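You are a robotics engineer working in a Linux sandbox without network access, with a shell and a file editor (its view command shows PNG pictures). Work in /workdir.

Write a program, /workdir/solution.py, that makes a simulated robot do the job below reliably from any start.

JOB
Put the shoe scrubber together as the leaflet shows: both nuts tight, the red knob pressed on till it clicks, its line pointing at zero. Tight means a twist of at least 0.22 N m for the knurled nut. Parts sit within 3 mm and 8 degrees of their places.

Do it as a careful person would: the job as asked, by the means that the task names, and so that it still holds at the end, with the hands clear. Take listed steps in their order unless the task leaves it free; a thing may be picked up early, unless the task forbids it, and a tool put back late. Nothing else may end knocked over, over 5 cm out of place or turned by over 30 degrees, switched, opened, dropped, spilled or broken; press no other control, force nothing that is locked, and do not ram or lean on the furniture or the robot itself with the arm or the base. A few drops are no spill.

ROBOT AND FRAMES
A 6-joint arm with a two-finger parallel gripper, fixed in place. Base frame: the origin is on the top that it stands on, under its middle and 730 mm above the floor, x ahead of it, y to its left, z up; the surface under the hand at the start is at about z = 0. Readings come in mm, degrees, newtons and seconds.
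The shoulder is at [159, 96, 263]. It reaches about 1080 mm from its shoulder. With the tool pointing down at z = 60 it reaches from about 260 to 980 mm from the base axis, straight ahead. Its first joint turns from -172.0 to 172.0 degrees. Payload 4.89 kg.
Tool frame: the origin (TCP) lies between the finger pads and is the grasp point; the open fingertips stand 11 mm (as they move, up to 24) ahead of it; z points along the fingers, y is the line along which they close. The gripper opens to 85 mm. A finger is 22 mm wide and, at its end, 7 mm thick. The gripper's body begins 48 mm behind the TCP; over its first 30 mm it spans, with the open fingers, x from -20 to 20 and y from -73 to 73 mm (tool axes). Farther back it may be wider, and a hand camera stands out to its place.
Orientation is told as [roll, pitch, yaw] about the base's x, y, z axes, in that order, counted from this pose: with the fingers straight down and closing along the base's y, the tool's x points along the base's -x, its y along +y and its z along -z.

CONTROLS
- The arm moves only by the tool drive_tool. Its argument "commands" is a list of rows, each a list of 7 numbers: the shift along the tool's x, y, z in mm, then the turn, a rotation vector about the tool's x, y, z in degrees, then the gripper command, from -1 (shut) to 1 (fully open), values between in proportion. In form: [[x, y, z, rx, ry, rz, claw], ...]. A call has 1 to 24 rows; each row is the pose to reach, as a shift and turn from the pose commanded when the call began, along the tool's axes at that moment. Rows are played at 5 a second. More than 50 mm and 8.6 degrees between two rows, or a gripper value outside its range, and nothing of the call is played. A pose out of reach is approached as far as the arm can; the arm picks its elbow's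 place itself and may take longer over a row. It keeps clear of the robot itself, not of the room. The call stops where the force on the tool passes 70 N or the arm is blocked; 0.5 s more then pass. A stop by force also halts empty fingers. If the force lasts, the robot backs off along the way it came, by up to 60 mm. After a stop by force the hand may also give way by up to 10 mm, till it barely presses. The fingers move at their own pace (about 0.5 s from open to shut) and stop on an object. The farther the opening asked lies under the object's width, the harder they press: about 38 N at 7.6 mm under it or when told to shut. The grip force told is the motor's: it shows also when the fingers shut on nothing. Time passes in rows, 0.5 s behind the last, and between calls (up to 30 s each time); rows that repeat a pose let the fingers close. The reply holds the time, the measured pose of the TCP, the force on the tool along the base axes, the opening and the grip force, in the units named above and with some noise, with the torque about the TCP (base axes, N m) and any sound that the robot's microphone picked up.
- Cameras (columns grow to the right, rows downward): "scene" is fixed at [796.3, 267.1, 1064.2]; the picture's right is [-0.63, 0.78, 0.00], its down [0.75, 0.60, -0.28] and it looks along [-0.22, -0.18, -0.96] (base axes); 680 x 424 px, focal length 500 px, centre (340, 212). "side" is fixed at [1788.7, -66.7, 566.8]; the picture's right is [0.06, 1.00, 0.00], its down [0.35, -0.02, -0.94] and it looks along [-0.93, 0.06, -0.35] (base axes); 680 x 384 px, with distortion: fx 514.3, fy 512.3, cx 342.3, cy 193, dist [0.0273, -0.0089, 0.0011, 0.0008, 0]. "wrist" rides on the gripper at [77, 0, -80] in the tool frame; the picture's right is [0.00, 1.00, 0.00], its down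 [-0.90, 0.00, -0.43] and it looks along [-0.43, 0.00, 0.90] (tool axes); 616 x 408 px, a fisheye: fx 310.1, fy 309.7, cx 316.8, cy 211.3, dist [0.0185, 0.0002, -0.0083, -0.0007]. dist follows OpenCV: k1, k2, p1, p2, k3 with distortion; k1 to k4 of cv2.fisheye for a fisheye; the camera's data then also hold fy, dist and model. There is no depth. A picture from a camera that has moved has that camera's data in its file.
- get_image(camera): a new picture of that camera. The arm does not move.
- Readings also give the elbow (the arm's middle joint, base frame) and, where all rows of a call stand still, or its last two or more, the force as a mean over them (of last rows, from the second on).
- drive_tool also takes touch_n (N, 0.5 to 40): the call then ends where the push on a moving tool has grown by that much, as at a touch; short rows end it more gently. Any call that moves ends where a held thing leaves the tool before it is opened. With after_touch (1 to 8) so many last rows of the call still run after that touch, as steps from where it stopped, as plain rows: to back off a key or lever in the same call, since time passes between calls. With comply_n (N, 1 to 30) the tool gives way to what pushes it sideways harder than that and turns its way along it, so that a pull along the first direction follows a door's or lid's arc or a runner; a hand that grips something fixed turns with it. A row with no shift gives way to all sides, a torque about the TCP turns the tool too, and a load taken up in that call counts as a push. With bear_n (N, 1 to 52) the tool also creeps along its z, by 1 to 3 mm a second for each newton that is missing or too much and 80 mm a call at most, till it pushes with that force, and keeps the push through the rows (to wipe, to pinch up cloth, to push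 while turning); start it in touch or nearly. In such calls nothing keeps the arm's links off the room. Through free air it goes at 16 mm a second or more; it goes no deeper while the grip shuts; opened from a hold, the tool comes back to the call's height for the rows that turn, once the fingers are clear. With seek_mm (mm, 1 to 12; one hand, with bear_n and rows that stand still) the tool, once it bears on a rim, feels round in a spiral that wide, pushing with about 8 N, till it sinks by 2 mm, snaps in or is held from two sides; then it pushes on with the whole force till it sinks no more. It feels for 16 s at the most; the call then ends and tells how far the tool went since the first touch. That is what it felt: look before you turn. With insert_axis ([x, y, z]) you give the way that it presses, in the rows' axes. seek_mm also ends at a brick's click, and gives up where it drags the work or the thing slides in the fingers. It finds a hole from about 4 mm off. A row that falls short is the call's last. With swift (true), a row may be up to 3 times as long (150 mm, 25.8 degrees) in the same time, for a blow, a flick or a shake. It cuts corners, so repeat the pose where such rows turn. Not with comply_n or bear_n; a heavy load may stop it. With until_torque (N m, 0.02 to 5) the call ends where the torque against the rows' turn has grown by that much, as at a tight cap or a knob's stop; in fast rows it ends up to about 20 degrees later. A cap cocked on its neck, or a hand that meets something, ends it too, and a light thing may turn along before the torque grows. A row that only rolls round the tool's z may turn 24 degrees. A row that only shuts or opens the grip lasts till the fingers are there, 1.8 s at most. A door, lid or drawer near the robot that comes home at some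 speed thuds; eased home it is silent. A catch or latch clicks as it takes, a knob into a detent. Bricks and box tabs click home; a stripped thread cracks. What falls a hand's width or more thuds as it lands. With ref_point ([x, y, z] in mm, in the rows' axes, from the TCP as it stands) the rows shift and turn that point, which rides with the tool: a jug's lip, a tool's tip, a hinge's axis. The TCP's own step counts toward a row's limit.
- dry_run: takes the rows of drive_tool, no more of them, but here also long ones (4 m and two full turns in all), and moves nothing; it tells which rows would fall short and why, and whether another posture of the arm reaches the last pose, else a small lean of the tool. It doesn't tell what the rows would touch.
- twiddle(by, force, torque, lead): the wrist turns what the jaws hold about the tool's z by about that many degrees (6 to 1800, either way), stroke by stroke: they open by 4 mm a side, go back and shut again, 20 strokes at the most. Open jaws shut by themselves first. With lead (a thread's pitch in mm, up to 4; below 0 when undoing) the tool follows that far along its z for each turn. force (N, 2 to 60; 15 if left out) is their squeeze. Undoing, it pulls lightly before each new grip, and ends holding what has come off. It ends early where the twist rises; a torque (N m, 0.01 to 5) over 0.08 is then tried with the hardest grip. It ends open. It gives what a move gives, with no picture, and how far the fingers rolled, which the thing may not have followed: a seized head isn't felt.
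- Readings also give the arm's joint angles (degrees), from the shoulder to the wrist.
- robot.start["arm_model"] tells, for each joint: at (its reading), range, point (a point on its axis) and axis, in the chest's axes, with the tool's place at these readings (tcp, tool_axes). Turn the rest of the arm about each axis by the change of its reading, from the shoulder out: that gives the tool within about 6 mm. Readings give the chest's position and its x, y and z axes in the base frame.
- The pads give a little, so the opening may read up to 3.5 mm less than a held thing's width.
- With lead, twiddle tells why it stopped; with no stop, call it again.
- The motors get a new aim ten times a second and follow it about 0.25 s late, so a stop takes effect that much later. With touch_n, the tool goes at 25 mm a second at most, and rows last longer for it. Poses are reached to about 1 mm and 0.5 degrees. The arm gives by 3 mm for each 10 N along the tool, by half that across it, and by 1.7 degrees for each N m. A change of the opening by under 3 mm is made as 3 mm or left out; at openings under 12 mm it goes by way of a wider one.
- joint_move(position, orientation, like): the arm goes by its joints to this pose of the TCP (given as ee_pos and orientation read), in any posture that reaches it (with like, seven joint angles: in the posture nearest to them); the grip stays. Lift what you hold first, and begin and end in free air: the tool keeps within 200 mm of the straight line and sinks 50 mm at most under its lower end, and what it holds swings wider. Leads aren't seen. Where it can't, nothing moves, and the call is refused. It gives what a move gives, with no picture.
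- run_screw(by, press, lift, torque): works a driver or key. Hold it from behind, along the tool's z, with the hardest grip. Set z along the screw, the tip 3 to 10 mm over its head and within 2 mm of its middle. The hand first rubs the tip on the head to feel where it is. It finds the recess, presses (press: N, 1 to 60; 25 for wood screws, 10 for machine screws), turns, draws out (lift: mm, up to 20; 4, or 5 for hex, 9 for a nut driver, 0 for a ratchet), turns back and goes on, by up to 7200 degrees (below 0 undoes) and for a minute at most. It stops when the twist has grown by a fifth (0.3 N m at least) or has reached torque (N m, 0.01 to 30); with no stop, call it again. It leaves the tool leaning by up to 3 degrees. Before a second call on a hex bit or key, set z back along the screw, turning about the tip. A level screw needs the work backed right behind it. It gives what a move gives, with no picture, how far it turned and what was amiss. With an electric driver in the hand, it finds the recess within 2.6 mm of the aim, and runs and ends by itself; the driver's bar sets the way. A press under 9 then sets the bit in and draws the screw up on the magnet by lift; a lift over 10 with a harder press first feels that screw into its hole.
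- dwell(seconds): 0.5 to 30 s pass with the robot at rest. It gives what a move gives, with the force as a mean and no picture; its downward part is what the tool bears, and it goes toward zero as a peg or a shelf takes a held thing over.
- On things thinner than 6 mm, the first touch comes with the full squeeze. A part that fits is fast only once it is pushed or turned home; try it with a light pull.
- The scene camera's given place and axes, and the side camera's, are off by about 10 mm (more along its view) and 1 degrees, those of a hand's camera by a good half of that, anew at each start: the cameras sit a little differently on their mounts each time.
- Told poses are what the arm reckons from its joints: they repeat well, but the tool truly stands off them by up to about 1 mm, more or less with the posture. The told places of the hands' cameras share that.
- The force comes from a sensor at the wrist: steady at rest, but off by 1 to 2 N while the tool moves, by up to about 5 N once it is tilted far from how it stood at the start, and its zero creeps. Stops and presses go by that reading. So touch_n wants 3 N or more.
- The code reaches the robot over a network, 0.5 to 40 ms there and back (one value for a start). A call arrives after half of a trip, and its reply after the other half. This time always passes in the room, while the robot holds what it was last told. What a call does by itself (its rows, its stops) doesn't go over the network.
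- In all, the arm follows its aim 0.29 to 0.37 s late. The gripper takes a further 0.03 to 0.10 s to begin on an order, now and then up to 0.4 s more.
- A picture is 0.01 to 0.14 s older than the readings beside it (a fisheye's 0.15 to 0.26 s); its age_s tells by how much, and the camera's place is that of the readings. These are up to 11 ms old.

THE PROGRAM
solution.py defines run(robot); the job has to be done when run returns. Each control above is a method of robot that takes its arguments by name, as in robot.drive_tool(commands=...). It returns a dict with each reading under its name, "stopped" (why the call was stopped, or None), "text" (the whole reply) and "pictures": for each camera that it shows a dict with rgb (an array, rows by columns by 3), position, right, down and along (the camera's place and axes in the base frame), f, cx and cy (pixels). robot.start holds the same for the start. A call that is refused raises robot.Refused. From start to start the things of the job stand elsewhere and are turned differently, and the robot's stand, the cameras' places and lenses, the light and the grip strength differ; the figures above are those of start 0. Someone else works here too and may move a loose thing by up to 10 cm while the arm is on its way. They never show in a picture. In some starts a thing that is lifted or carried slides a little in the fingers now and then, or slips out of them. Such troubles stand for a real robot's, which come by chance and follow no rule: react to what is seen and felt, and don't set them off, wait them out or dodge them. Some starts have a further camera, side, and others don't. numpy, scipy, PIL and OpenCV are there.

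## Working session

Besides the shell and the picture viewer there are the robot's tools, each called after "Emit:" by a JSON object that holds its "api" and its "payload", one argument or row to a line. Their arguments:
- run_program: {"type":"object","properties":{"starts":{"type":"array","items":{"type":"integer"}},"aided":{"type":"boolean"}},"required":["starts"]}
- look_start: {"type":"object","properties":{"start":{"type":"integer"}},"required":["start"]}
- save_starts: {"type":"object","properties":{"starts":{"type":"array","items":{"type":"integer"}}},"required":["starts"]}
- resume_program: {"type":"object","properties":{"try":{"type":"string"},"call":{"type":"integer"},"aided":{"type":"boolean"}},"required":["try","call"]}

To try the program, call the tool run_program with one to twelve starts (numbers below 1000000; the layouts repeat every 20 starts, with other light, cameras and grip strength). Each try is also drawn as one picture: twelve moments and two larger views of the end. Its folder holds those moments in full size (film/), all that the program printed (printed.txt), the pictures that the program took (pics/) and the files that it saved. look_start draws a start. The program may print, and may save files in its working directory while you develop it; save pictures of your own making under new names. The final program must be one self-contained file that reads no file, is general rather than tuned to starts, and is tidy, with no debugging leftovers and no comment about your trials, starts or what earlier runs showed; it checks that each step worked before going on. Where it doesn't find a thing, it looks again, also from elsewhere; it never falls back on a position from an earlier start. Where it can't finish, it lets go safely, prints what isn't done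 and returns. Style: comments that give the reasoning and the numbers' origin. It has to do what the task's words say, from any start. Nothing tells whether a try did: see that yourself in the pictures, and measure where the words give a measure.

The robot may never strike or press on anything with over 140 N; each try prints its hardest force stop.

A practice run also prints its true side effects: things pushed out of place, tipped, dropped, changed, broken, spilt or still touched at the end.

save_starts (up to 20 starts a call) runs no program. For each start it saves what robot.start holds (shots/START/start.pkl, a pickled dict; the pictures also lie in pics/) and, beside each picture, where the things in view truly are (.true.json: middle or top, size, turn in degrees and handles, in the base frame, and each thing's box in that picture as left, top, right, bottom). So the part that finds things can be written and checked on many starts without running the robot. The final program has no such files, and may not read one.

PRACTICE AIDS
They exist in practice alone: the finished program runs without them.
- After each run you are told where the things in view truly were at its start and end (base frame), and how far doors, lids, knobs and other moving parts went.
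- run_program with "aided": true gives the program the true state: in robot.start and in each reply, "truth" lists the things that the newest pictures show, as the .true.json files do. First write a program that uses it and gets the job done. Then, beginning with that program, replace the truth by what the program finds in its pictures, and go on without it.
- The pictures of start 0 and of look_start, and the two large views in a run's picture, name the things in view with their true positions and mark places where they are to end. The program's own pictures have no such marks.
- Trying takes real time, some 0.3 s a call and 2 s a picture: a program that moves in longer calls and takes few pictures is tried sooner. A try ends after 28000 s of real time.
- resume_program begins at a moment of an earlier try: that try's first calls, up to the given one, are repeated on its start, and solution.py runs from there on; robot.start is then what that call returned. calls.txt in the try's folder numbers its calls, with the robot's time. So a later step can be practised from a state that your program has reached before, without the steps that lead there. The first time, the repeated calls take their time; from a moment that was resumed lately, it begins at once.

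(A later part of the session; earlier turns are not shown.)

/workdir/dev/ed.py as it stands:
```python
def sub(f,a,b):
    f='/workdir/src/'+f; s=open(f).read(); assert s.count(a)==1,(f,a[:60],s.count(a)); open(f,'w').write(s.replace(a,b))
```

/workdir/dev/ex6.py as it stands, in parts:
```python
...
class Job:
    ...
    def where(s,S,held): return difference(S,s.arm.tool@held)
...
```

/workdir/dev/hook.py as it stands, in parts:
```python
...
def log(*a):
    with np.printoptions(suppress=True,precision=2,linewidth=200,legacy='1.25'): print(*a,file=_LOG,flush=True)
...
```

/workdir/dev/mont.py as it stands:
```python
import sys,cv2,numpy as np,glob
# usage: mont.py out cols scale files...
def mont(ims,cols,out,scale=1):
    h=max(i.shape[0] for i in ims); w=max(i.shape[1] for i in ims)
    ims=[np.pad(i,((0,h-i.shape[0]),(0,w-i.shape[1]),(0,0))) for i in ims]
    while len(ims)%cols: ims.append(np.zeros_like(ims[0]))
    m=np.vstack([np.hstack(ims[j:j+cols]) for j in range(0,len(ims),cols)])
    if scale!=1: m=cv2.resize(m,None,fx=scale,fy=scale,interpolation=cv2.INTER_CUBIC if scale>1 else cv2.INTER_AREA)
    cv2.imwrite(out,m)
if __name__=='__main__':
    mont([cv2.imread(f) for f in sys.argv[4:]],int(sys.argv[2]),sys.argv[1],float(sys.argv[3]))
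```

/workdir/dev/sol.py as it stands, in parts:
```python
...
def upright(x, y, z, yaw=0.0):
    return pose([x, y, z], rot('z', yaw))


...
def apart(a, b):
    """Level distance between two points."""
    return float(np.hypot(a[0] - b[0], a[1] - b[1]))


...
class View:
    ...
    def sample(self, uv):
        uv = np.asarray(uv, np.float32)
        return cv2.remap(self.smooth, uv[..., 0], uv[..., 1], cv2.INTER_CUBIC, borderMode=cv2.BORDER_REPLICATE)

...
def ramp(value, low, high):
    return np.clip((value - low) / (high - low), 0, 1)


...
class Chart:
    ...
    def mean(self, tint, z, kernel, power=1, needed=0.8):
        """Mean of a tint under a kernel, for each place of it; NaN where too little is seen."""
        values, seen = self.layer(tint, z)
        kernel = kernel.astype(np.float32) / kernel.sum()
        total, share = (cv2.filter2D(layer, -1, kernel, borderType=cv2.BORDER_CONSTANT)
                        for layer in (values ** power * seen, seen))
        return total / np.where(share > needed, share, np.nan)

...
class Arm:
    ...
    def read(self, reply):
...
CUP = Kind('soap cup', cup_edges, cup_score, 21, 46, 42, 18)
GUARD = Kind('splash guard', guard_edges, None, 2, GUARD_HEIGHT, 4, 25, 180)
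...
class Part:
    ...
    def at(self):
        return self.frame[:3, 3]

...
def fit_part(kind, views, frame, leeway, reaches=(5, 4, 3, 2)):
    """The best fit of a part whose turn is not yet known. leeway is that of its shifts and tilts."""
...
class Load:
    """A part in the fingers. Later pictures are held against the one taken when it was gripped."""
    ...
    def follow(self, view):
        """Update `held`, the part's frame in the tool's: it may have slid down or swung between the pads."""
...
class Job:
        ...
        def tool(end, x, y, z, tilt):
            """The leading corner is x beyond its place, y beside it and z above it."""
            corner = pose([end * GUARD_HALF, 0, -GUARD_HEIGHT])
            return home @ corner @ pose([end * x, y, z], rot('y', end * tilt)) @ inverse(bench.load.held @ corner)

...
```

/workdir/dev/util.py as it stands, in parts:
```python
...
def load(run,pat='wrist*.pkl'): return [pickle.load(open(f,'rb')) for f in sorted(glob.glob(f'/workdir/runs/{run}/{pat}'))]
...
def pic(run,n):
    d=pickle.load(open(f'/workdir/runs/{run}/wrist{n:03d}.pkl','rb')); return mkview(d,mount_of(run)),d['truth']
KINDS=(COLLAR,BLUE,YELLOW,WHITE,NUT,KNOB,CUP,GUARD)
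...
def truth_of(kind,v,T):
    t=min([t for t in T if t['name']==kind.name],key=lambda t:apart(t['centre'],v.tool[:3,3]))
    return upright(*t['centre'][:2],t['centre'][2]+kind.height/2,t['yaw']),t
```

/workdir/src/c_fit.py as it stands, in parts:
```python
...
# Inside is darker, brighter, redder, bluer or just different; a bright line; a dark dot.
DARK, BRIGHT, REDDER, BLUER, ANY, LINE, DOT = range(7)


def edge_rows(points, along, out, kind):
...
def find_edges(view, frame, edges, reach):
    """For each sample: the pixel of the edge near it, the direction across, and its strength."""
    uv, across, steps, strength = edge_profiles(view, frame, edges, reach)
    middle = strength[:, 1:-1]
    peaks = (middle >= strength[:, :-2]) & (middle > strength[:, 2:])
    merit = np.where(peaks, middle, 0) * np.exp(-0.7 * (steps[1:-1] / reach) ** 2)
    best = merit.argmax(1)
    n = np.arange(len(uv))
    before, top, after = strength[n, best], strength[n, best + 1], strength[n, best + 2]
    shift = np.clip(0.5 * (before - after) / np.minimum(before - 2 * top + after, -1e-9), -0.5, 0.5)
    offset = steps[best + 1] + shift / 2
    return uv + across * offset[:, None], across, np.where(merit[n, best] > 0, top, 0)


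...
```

View /workdir/tmp/w.png

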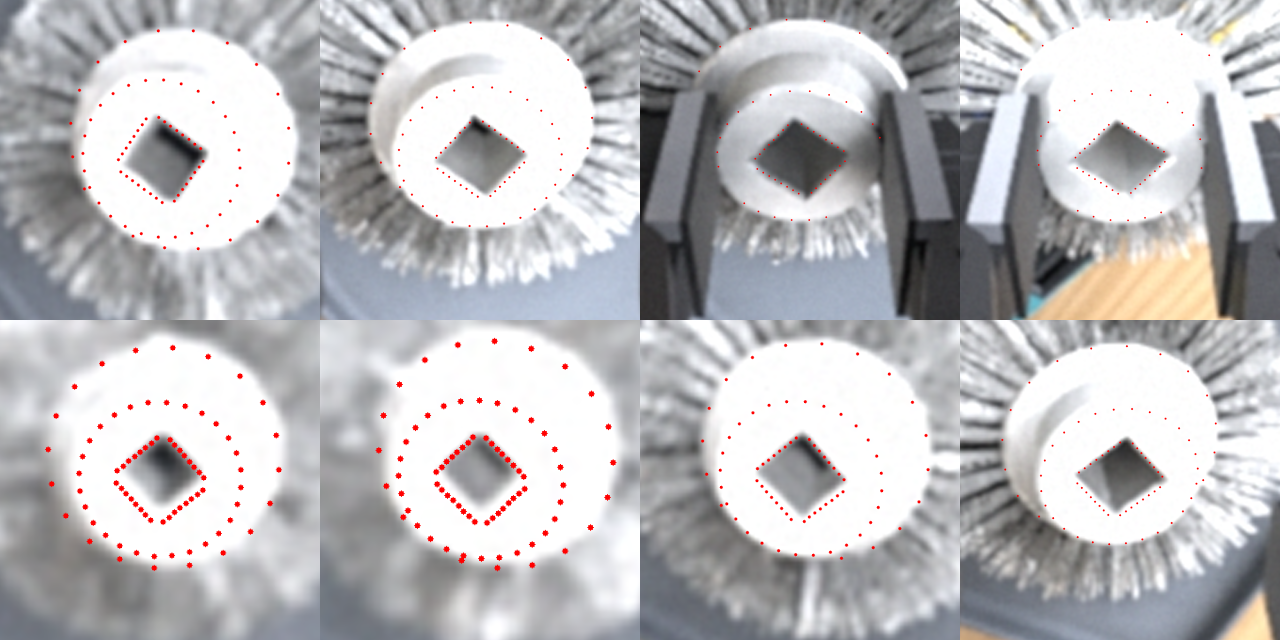

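```bash
cd /workdir/dev; python3 - <<'E'
from ed import sub
sub('c_fit.py','''    offset = steps[best + 1] + shift / 2
    return uv + across * offset[:, None], across, np.where(merit[n, best] > 0, top, 0)
''','''    uv = uv + across * (steps[best + 1] + shift / 2)[:, None]
    # Through the lens's blur, a side that is burnt out to white spills over the edge by most of a pixel.
    inner, outer = (ramp(view.sample(uv[:, None] + side * across[:, None]), 244, 251).mean(2) for side in (-2.5, 2.5))
    return uv + across * SPILL * (outer - inner), across, np.where(merit[n, best] > 0, top, 0)
''')
sub('c_fit.py','''DARK, BRIGHT, REDDER, BLUER, ANY, LINE, DOT = range(7)
''','''DARK, BRIGHT, REDDER, BLUER, ANY, LINE, DOT = range(7)
SPILL = 0.8
''')
E
./build.sh; cat > replay.py <<'E'
# replay measure/gripped/held fits of saved runs with different settings
from util import *
import sol,re,collections,os
sol.log=lambda *a:None; sol.TRUTH=lambda *a:''
def takes(run):
    last=None; kind=None; cur=None; out=[]
    for l in open(f'/workdir/runs/{run}/log.txt'):
        if 'PIC wrist' in l: last=int(l.split('wrist')[1])
        if l.startswith('grip '): kind=[k for k in KINDS if k.name in l][0]
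        if l.startswith('measure'):
            if cur is None or cur['g'] is not None or cur['kind'] is not kind or len(cur['m'])==2: cur=dict(kind=kind,m=[],g=None,h=[]); out.append(cur)
            cur['m'].append(last)
        if l.startswith('TROUBLE'): cur=None
        if cur and l.startswith('gripped') and cur['g'] is None: cur['g']=last
        if cur and l.startswith('held') and len(cur['h'])<3: cur['h'].append(last)
    return [t for t in out if len(t['m'])==2]
def one(run,t,rng):
    kind=t['kind']; vs=[pic(run,n) for n in t['m']]; F,tt=truth_of(kind,*vs[1])
    if tt['tilt']>3: return None
    part=Part(kind,F@upright(*rng.normal(0,1,3)))
    fit=fit_part(kind,[v for v,_ in vs],part.frame,[3,3,3,.01,.01]); part.frame=fit.frame
    r=dict(ms=fit.share,mxy=apart(fit.at,F[:3,3]),mz=fit.at[2]-F[2,3])
    if t['g'] is not None and len(t['h'])==3:
        try:
            L=Load(part,pic(run,t['g'])[0])
            for n in t['h']: v,T=pic(run,n); L.follow(v)
            F,_=truth_of(kind,v,T); at=(v.tool@L.held)[:3,3]
            r.update(hxy=apart(at,F[:3,3]),hz=at[2]-F[2,3])
        except Trouble: r.update(hxy=9,hz=9)
    return r
if __name__=='__main__':
    runs=sorted(os.path.basename(d) for p in sys.argv[2:] for d in glob.glob('/workdir/runs/'+p) if os.path.exists(d+'/log.txt'))
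    for spill in map(float,sys.argv[1].split(',')):
        sol.SPILL=spill; res=collections.defaultdict(list); rng=np.random.default_rng(0)
        for run in runs:
            for t in takes(run):
                if t['kind'] is GUARD: continue
                r=one(run,t,rng)
                if r: res[t['kind'].name].append(r)
        print('spill',spill)
        for k,rs in res.items():
            g=lambda key:np.array([r[key] for r in rs if key in r] or [np.nan])
            print(' %-18s n %d share min %.2f med %.2f | m xy rms %.2f max %.2f z mean %.2f sd %.2f | held xy rms %.2f max %.2f z mean %.2f sd %.2f'%(k,len(rs),g('ms').min(),np.median(g('ms')),np.sqrt((g('mxy')**2).mean()),g('mxy').max(),g('mz').mean(),g('mz').std(),np.sqrt((g('hxy')**2).mean()),g('hxy').max(),g('hz').mean(),g('hz').std()))
E
python3 replay.py 0,0.6,0.8,1.0 036_start179
```

```text
spill 0.0
 seal collar        n 2 share min 0.71 med 0.74 | m xy rms 0.86 max 0.97 z mean -0.10 sd 0.19 | held xy rms 0.74 max 0.84 z mean -1.70 sd 0.83
 blue brush disc    n 2 share min 0.65 med 0.67 | m xy rms 0.60 max 0.64 z mean -1.15 sd 0.32 | held xy rms 1.43 max 1.44 z mean -1.29 sd 0.40
 yellow brush disc  n 2 share min 0.64 med 0.64 | m xy rms 0.97 max 1.18 z mean -0.03 sd 0.98 | held xy rms 2.13 max 2.87 z mean 0.52 sd 1.20
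 white brush disc   n 2 share min 0.45 med 0.46 | m xy rms 1.71 max 1.91 z mean 2.15 sd 0.07 | held xy rms 3.84 max 3.84 z mean 3.83 sd 0.00
spill 0.6
 seal collar        n 2 share min 0.71 med 0.74 | m xy rms 0.86 max 0.97 z mean -0.10 sd 0.19 | held xy rms 0.64 max 0.66 z mean -1.42 sd 0.56
 blue brush disc    n 2 share min 0.69 med 0.70 | m xy rms 0.56 max 0.60 z mean -1.27 sd 0.16 | held xy rms 1.36 max 1.41 z mean -1.46 sd 0.61
 yellow brush disc  n 2 share min 0.71 med 0.72 | m xy rms 0.83 max 0.93 z mean -0.77 sd 0.53 | held xy rms 1.53 max 1.98 z mean -0.17 sd 0.65
 white brush disc   n 2 share min 0.60 med 0.63 | m xy rms 1.05 max 1.26 z mean -0.07 sd 0.38 | held xy rms 1.09 max 1.09 z mean -2.27 sd 0.00
spill 0.8
 seal collar        n 2 share min 0.71 med 0.74 | m xy rms 0.86 max 0.97 z mean -0.10 sd 0.19 | held xy rms 0.69 max 0.74 z mean -1.15 sd 0.27
 blue brush disc    n 2 share min 0.70 med 0.72 | m xy rms 0.55 max 0.62 z mean -1.33 sd 0.09 | held xy rms 1.34 max 1.42 z mean -1.56 sd 0.70
 yellow brush disc  n 2 share min 0.72 med 0.73 | m xy rms 0.89 max 0.93 z mean -0.80 sd 0.34 | held xy rms 1.53 max 1.89 z mean -0.15 sd 0.40
 white brush disc   n 2 share min 0.64 med 0.67 | m xy rms 1.07 max 1.27 z mean -0.24 sd 0.30 | held xy rms 1.11 max 1.11 z mean -2.35 sd 0.00
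spill 1.0
 seal collar        n 2 share min 0.71 med 0.74 | m xy rms 0.86 max 0.97 z mean -0.10 sd 0.19 | held xy rms 0.73 max 0.81 z mean -1.04 sd 0.18
 blue brush disc    n 2 share min 0.72 med 0.74 | m xy rms 0.56 max 0.65 z mean -1.32 sd 0.05 | held xy rms 1.35 max 1.43 z mean -1.54 sd 0.69
 yellow brush disc  n 2 share min 0.71 med 0.72 | m xy rms 0.93 max 0.95 z mean -0.80 sd 0.18 | held xy rms 1.51 max 1.78 z mean -0.20 sd 0.24
 white brush disc   n 2 share min 0.63 med 0.66 | m xy rms 1.16 max 1.35 z mean -0.17 sd 0.29 | held xy rms 1.01 max 1.01 z mean -1.87 sd 0.00
```

```bash
cd /workdir/dev; (timeout 570 python3 replay.py 0 '029_*' '036_start2*' > ../tmp/r0.txt &  timeout 570 python3 replay.py 0.8 '029_*' '036_start2*' > ../tmp/r1.txt; wait); cat ../tmp/r0.txt ../tmp/r1.txt
```

```text
spill 0.0
 seal collar        n 26 share min 0.46 med 0.78 | m xy rms 0.73 max 1.48 z mean 0.25 sd 0.56 | held xy rms 0.72 max 1.33 z mean -0.48 sd 0.56
 blue brush disc    n 24 share min 0.64 med 0.76 | m xy rms 1.02 max 2.57 z mean -0.11 sd 0.68 | held xy rms 1.17 max 2.23 z mean -0.56 sd 1.30
 yellow brush disc  n 26 share min 0.34 med 0.74 | m xy rms 1.13 max 2.65 z mean -0.23 sd 0.88 | held xy rms 0.98 max 2.39 z mean -0.43 sd 0.87
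 white brush disc   n 25 share min 0.37 med 0.70 | m xy rms 0.82 max 1.70 z mean -0.35 sd 0.85 | held xy rms 0.97 max 2.42 z mean -0.48 sd 0.95
 knurled nut        n 24 share min 0.32 med 0.84 | m xy rms 0.62 max 1.22 z mean 0.06 sd 0.62 | held xy rms 0.87 max 1.91 z mean 0.01 sd 0.58
 speed knob         n 13 share min 0.45 med 0.91 | m xy rms 0.77 max 1.33 z mean 0.46 sd 0.63 | held xy rms 0.95 max 1.69 z mean 0.21 sd 0.74
 soap cup           n 12 share min 0.28 med 0.93 | m xy rms 1.05 max 2.35 z mean -0.75 sd 1.77 | held xy rms 1.72 max 3.80 z mean -1.09 sd 1.60
spill 0.8
 seal collar        n 26 share min 0.46 med 0.78 | m xy rms 0.73 max 1.48 z mean 0.25 sd 0.56 | held xy rms 0.76 max 1.37 z mean -0.40 sd 0.60
 blue brush disc    n 24 share min 0.64 med 0.76 | m xy rms 1.02 max 2.57 z mean -0.10 sd 0.68 | held xy rms 1.09 max 2.22 z mean -0.37 sd 1.03
 yellow brush disc  n 26 share min 0.30 med 0.74 | m xy rms 1.09 max 2.25 z mean -0.30 sd 0.83 | held xy rms 0.98 max 2.34 z mean -0.52 sd 0.92
 white brush disc   n 25 share min 0.41 med 0.73 | m xy rms 0.85 max 1.71 z mean -0.47 sd 0.79 | held xy rms 0.91 max 2.04 z mean -0.67 sd 0.86
 knurled nut        n 24 share min 0.32 med 0.84 | m xy rms 0.62 max 1.22 z mean 0.06 sd 0.62 | held xy rms 0.87 max 1.91 z mean -0.01 sd 0.58
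 speed knob         n 13 share min 0.45 med 0.95 | m xy rms 0.83 max 1.72 z mean 0.37 sd 0.70 | held xy rms 1.05 max 1.64 z mean 0.15 sd 0.92
 soap cup           n 12 share min 0.28 med 0.93 | m xy rms 1.05 max 2.35 z mean -0.73 sd 1.77 | held xy rms 1.70 max 3.80 z mean -1.10 sd 1.57
```

```bash
cd /workdir/dev; cat > seen.py <<'E'
import sys,re,glob,collections,numpy as np
np.set_printoptions(precision=2,suppress=True,linewidth=200)
T=collections.defaultdict(list); F=collections.defaultdict(list)
for p in sys.argv[1:]:
  for d in sorted(glob.glob('/workdir/runs/'+p+'/log.txt')):
    for l in open(d):
        m=re.match(r'  seen (.*?) ([\d.]+) (?:\[.*?\] )?fit \[(.*?)\] ([\d.]+) (?:ERR \[(.*?)\])?',l)
        if not m: continue
        at=np.array(m[3].split(),float); err=np.array(m[5].split(),float) if m[5] else np.array([99,99,99])
        true=np.hypot(*err[:2])<(8 if m[1]!='guard' else 6)
        (T if true else F)[m[1]].append((float(m[2]),float(m[4]),at[2],d.split('/')[3],np.hypot(*err[:2])))
for k in T:
    t=np.array([x[:3] for x in T[k]]); f=np.array([x[:3] for x in F[k]] or [[0,0,0]])
    print(k,'true n',len(t),'share pct1,5,50',np.percentile(t[:,1],[1,5,50]),'score pct',np.percentile(t[:,0],[1,5,50]),'| false n',len(F[k]),'share>.3',(f[:,1]>.3).sum(),'>.35',(f[:,1]>.35).sum(),'>.4',(f[:,1]>.4).sum(),'>.55',(f[:,1]>.55).sum())
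    print('     false top',[(x[0],x[1],round(x[2]),x[3][4:],round(x[4])) for x in sorted(F[k],key=lambda x:-x[0]*x[1])[:6]])
E
python3 seen.py '02[3-9]*' '036*2[02][0-9]'; cat > r2.py <<'E'
from replay import *
rng=np.random.default_rng(0)
for run in sorted(os.path.basename(d) for p in ('029_*','036_start2*') for d in glob.glob('/workdir/runs/'+p)):
    for t in takes(run):
        if t['kind'] is CUP:
            r=one(run,t,rng); print(run,t['m'],t['g'],{k:round(v,2) for k,v in r.items()})
E
python3 r2.py
```

```text
blue brush disc true n 158 share pct1,5,50 [0.77 0.82 0.89] score pct [0.79 0.93 1.  ] | false n 7 share>.3 2 >.35 1 >.4 0 >.55 0
     false top [(0.54, 0.34, 28, 'start167', 10), (0.56, 0.29, 27, 'start136', 10), (0.41, 0.38, 27, 'start132', 20), (0.53, 0.24, 29, 'start183', 11), (0.37, 0.29, 29, 'start185', 25), (0.37, 0.26, 27, 'start143', 14)]
soap cup true n 291 share pct1,5,50 [0.49 0.56 0.81] score pct [0.42 0.56 0.93] | false n 1 share>.3 0 >.35 0 >.4 0 >.55 0
     false top [(0.63, 0.18, 47, 'start166', 10)]
speed knob true n 219 share pct1,5,50 [0.54 0.68 0.86] score pct [0.44 0.62 0.91] | false n 4 share>.3 4 >.35 4 >.4 4 >.55 0
     false top [(0.97, 0.45, 22, 'start145', 8), (0.52, 0.49, 22, 'start136', 18), (0.43, 0.49, 21, 'start176', 17), (0.35, 0.48, 22, 'start166', 11)]
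knurled nut true n 423 share pct1,5,50 [0.7  0.73 0.83] score pct [0.49 0.59 0.75] | false n 115 share>.3 43 >.35 9 >.4 2 >.55 0
     false top [(0.48, 0.46, 25, 'start138', 219), (0.56, 0.37, 26, 'start158', 223), (0.59, 0.34, 25, 'start162', 336), (0.54, 0.37, 25, 'start178', 226), (0.57, 0.34, 25, 'start158', 286), (0.58, 0.33, 25, 'start182', 284)]
white brush disc true n 335 share pct1,5,50 [0.71 0.76 0.86] score pct [0.54 0.89 0.99] | false n 3 share>.3 0 >.35 0 >.4 0 >.55 0
     false top [(0.32, 0.27, 29, 'start185', 248), (0.32, 0.23, 28, 'start205', 257), (0.35, 0.21, 27, 'start188', 255)]
seal collar true n 174 share pct1,5,50 [0.78 0.89 0.95] score pct [0.42 0.59 0.94] | false n 394 share>.3 81 >.35 24 >.4 8 >.55 0
     false top [(0.64, 0.46, 17, 'start166', 56), (0.67, 0.38, 15, 'start166', 472), (0.49, 0.46, 17, 'start166', 57), (0.42, 0.46, 16, 'start167', 214), (0.41, 0.45, 17, 'start206', 336), (0.34, 0.52, 18, 'start175', 303)]
yellow brush disc true n 226 share pct1,5,50 [0.77 0.82 0.89] score pct [0.48 0.73 0.99] | false n 2 share>.3 1 >.35 1 >.4 1 >.55 0
     false top [(0.31, 0.43, 28, 'start185', 22), (0.56, 0.2, 27, 'start132', 16)]
guard true n 167 share pct1,5,50 [0.63 0.74 0.89] score pct [0.6  0.7  0.91] | false n 373 share>.3 66 >.35 40 >.4 22 >.55 14
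     false top [(0.91, 0.68, 114, 'start145', 6), (0.82, 0.7, 111, 'start161', 6), (0.77, 0.67, 114, 'start166', 267), (0.71, 0.67, 115, 'start184', 688), (0.8, 0.58, 115, 'start158', 9), (0.78, 0.58, 113, 'start145', 94)]
029_start175 [138, 139] 140 {'ms': 0.91, 'mxy': 0.73, 'mz': -0.58, 'hxy': 0.67, 'hz': -1.22}
029_start176 [126, 127] 128 {'ms': 0.92, 'mxy': 1.25, 'mz': 0.1, 'hxy': 0.54, 'hz': -0.04}
029_start178 [131, 132] 133 {'ms': 0.93, 'mxy': 0.5, 'mz': -0.18, 'hxy': 1.93, 'hz': -1.12}
029_start180 [122, 123] 124 {'ms': 0.97, 'mxy': 0.61, 'mz': 0.49, 'hxy': 0.9, 'hz': -0.12}
029_start182 [127, 128] 129 {'ms': 0.89, 'mxy': 0.38, 'mz': -0.95, 'hxy': 1.45, 'hz': -1.29}
029_start183 [130, 131] 132 {'ms': 0.94, 'mxy': 0.49, 'mz': -0.27, 'hxy': 0.09, 'hz': 0.27}
029_start184 [126, 127] 128 {'ms': 0.94, 'mxy': 0.31, 'mz': 0.24, 'hxy': 0.57, 'hz': 0.07}
029_start185 [180, 181] 182 {'ms': 0.97, 'mxy': 0.94, 'mz': 0.41, 'hxy': 1.14, 'hz': -0.15}
029_start188 [127, 128] 129 {'ms': 0.94, 'mxy': 1.23, 'mz': 0.83, 'hxy': 1.32, 'hz': 0.36}
036_start205 [141, 142] 143 {'ms': 0.96, 'mxy': 0.91, 'mz': 0.42, 'hxy': 0.76, 'hz': -0.07}
036_start206 [126, 127] 128 {'ms': 0.96, 'mxy': 0.31, 'mz': -0.61, 'hxy': 0.74, 'hz': -0.96}
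036_start224 [124, 125] 126 {'ms': 0.94, 'mxy': 0.47, 'mz': 0.23, 'hxy': 0.94, 'hz': 0.24}
```

```bash
cd /workdir/dev; cat > leaf.py <<'E'
from util import *
import re
run=sys.argv[1]; last=None; lines=open(f'/workdir/runs/{run}/log.txt').read().splitlines(); prev=0
for i,l in enumerate(lines):
    if ' PIC ' in l:
        d=pickle.load(open(f"/workdir/runs/{run}/{l.split()[-1]}.pkl",'rb'))
        for t in d['truth'] or []:
            if 'leaflet' in t['name']:
                now=(*t['centre'][:2],t['yaw'])
                if now!=last:
                    print(l.strip(),now,t if last is None else '')
                    if last:
                        for k in lines[prev:i]:
                            if 'drive' in k: print('      ',k[:170])
                last=now; prev=i
E
python3 leaf.py 036_start179 | cut -c1-420 | head -50
```

```text
#4 PIC scene000 (374.0, -153.0, 136.0) {'name': 'shoe scrubber leaflet', 'centre': [374.0, -153.0, 133.0], 'size': [420.0, 193.0, 265.0], 'yaw': 136.0, 'tilt': 0, 'foot_top_z': [0.0, 265.0]}
#404 PIC wrist128 (375.0, -164.0, 138.0) 
         #400 drive 10  t 701.1 [322.5, 258.0, 329.9] [-0.1, 24.2, 11.1] F [-1.19, -0.62, -0.5] Tz -0.03 w 85.0 0.1 j 20.5 -5.1 8.6  
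         #402 drive 20  t 707.6 [406.8, -100.9, 330.0] [0.3, 23.9, -40.2] F [-0.4, -2.1, 0.1] Tz -0.11 w 85.0 0.0 j -38.7 -5.4 1.4  
         #403 drive 17  t 711.8 [256.5, -298.4, 331.2] [-0.5, 24.0, -74.7] F [-0.29, -2.18, 0.31] Tz -0.06 w 85.0 0.1 j -77.5 -5.4 -2.6  {'the upper arm leant on something, up t
#477 PIC wrist162 (375.0, -165.0, 138.0) 
         #473 drive 10  t 839.8 [322.0, 258.7, 330.3] [0.0, 23.9, 10.8] F [-1.63, -0.7, -0.08] Tz -0.04 w 85.0 0.1 j 20.5 -5.3 8.9  
         #475 drive 20  t 846.5 [409.8, -100.0, 330.1] [-0.2, 24.1, -40.3] F [-1.2, -1.9, 0.4] Tz -0.12 w 85.0 0.0 j -38.1 -4.8 2.1  
         #476 drive 17  t 850.6 [257.2, -299.3, 329.4] [0.1, 23.9, -74.3] F [-0.59, -2.06, 0.04] Tz -0.08 w 85.0 0.1 j -77.7 -5.3 -3.0  
#859 PIC wrist341 (374.0, -170.0, 139.0) 
         #849 drive 22  t 1582.4 [259.3, 295.2, 328.1] [0.1, 23.8, 40.9] F [-1.9, -0.71, -0.59] Tz 0.05 w 85.0 0.1 j 35.4 -5.5 -5.0  
         #851 drive 10  t 1585.1 [184.8, 343.3, 329.3] [-0.3, 23.9, 40.6] F [-1.54, -0.44, -0.8] Tz 0.05 w 85.0 0.2 j 46.9 -5.1 5.7  
         #853 drive 15  t 1591.1 [340.4, 221.7, 330.2] [0.1, 24.3, 20.5] F [-1.45, -1.18, -0.49] Tz -0.01 w 85.0 0.1 j 17.2 -5.3 -3.0  
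         #855 drive 10  t 1593.8 [276.4, 298.6, 330.2] [0.1, 23.8, 20.5] F [-1.78, -0.79, -0.79] Tz -0.03 w 85.0 0.1 j 30.0 -5.3 8.7  
         #857 drive 20  t 1600.1 [417.0, -62.7, 330.2] [0.0, 23.6, -34.6] F [-0.4, -1.2, -0.3] Tz -0.04 w 85.0 0.0 j -32.3 -5.4 2.1  
         #858 drive 19  t 1604.6 [239.7, -309.4, 329.9] [-0.4, 24.1, -77.7] F [-0.2, -2.32, -0.4] Tz -0.02 w 85.0 0.1 j -80.7 -5.2 -2.7  {'the upper arm leant on something, up t
```

```bash
cd /workdir; grep -h "leant on" runs/036_start179/log.txt | cut -c1-420; echo; grep -c "leant on" runs/*/log.txt | grep -v ":0"; echo; cat runs/*/log.txt | grep -o "{'[^:]*:" | sed 's/[0-9.]\+/N/g' | sort | uniq -c | sort -rn | head -20
```

```text
  #403 drive 17  t 711.8 [256.5, -298.4, 331.2] [-0.5, 24.0, -74.7] F [-0.29, -2.18, 0.31] Tz -0.06 w 85.0 0.1 j -77.5 -5.4 -2.6  {'the upper arm leant on something, up to 5 N': ''}
  #858 drive 19  t 1604.6 [239.7, -309.4, 329.9] [-0.4, 24.1, -77.7] F [-0.2, -2.32, -0.4] Tz -0.02 w 85.0 0.1 j -80.7 -5.2 -2.7  {'the upper arm leant on something, up to 9 N': ''}

runs/019_start106/log.txt:5
runs/019_start116/log.txt:3
runs/036_start179/log.txt:2

   3638 {'touch_n':
   1061 {'stops so far':
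    433 {'by':
    418 {'fingers rolled':
    325 {'out of reach, approached as far as the arm can':
    228 {'until_torque':
     48 {'heard':
     12 {'hardest press of base, trunk or arm so far':
      9 {'the upper arm leant on something, up to N N':
      4 {'position':
      1 {'name':
```

```bash
cd /workdir/dev; python3 - <<'E'
from ed import sub
sub('c_fit.py','''SPILL = 0.8
''','')
sub('c_fit.py','uv + across * SPILL * (outer - inner)','uv + 0.8 * across * (outer - inner)')
E
./build.sh; cd ..; rm -rf runs/0[01]* ; cp -r src tmp/src_ctx8a
```

```text
(no output)
```

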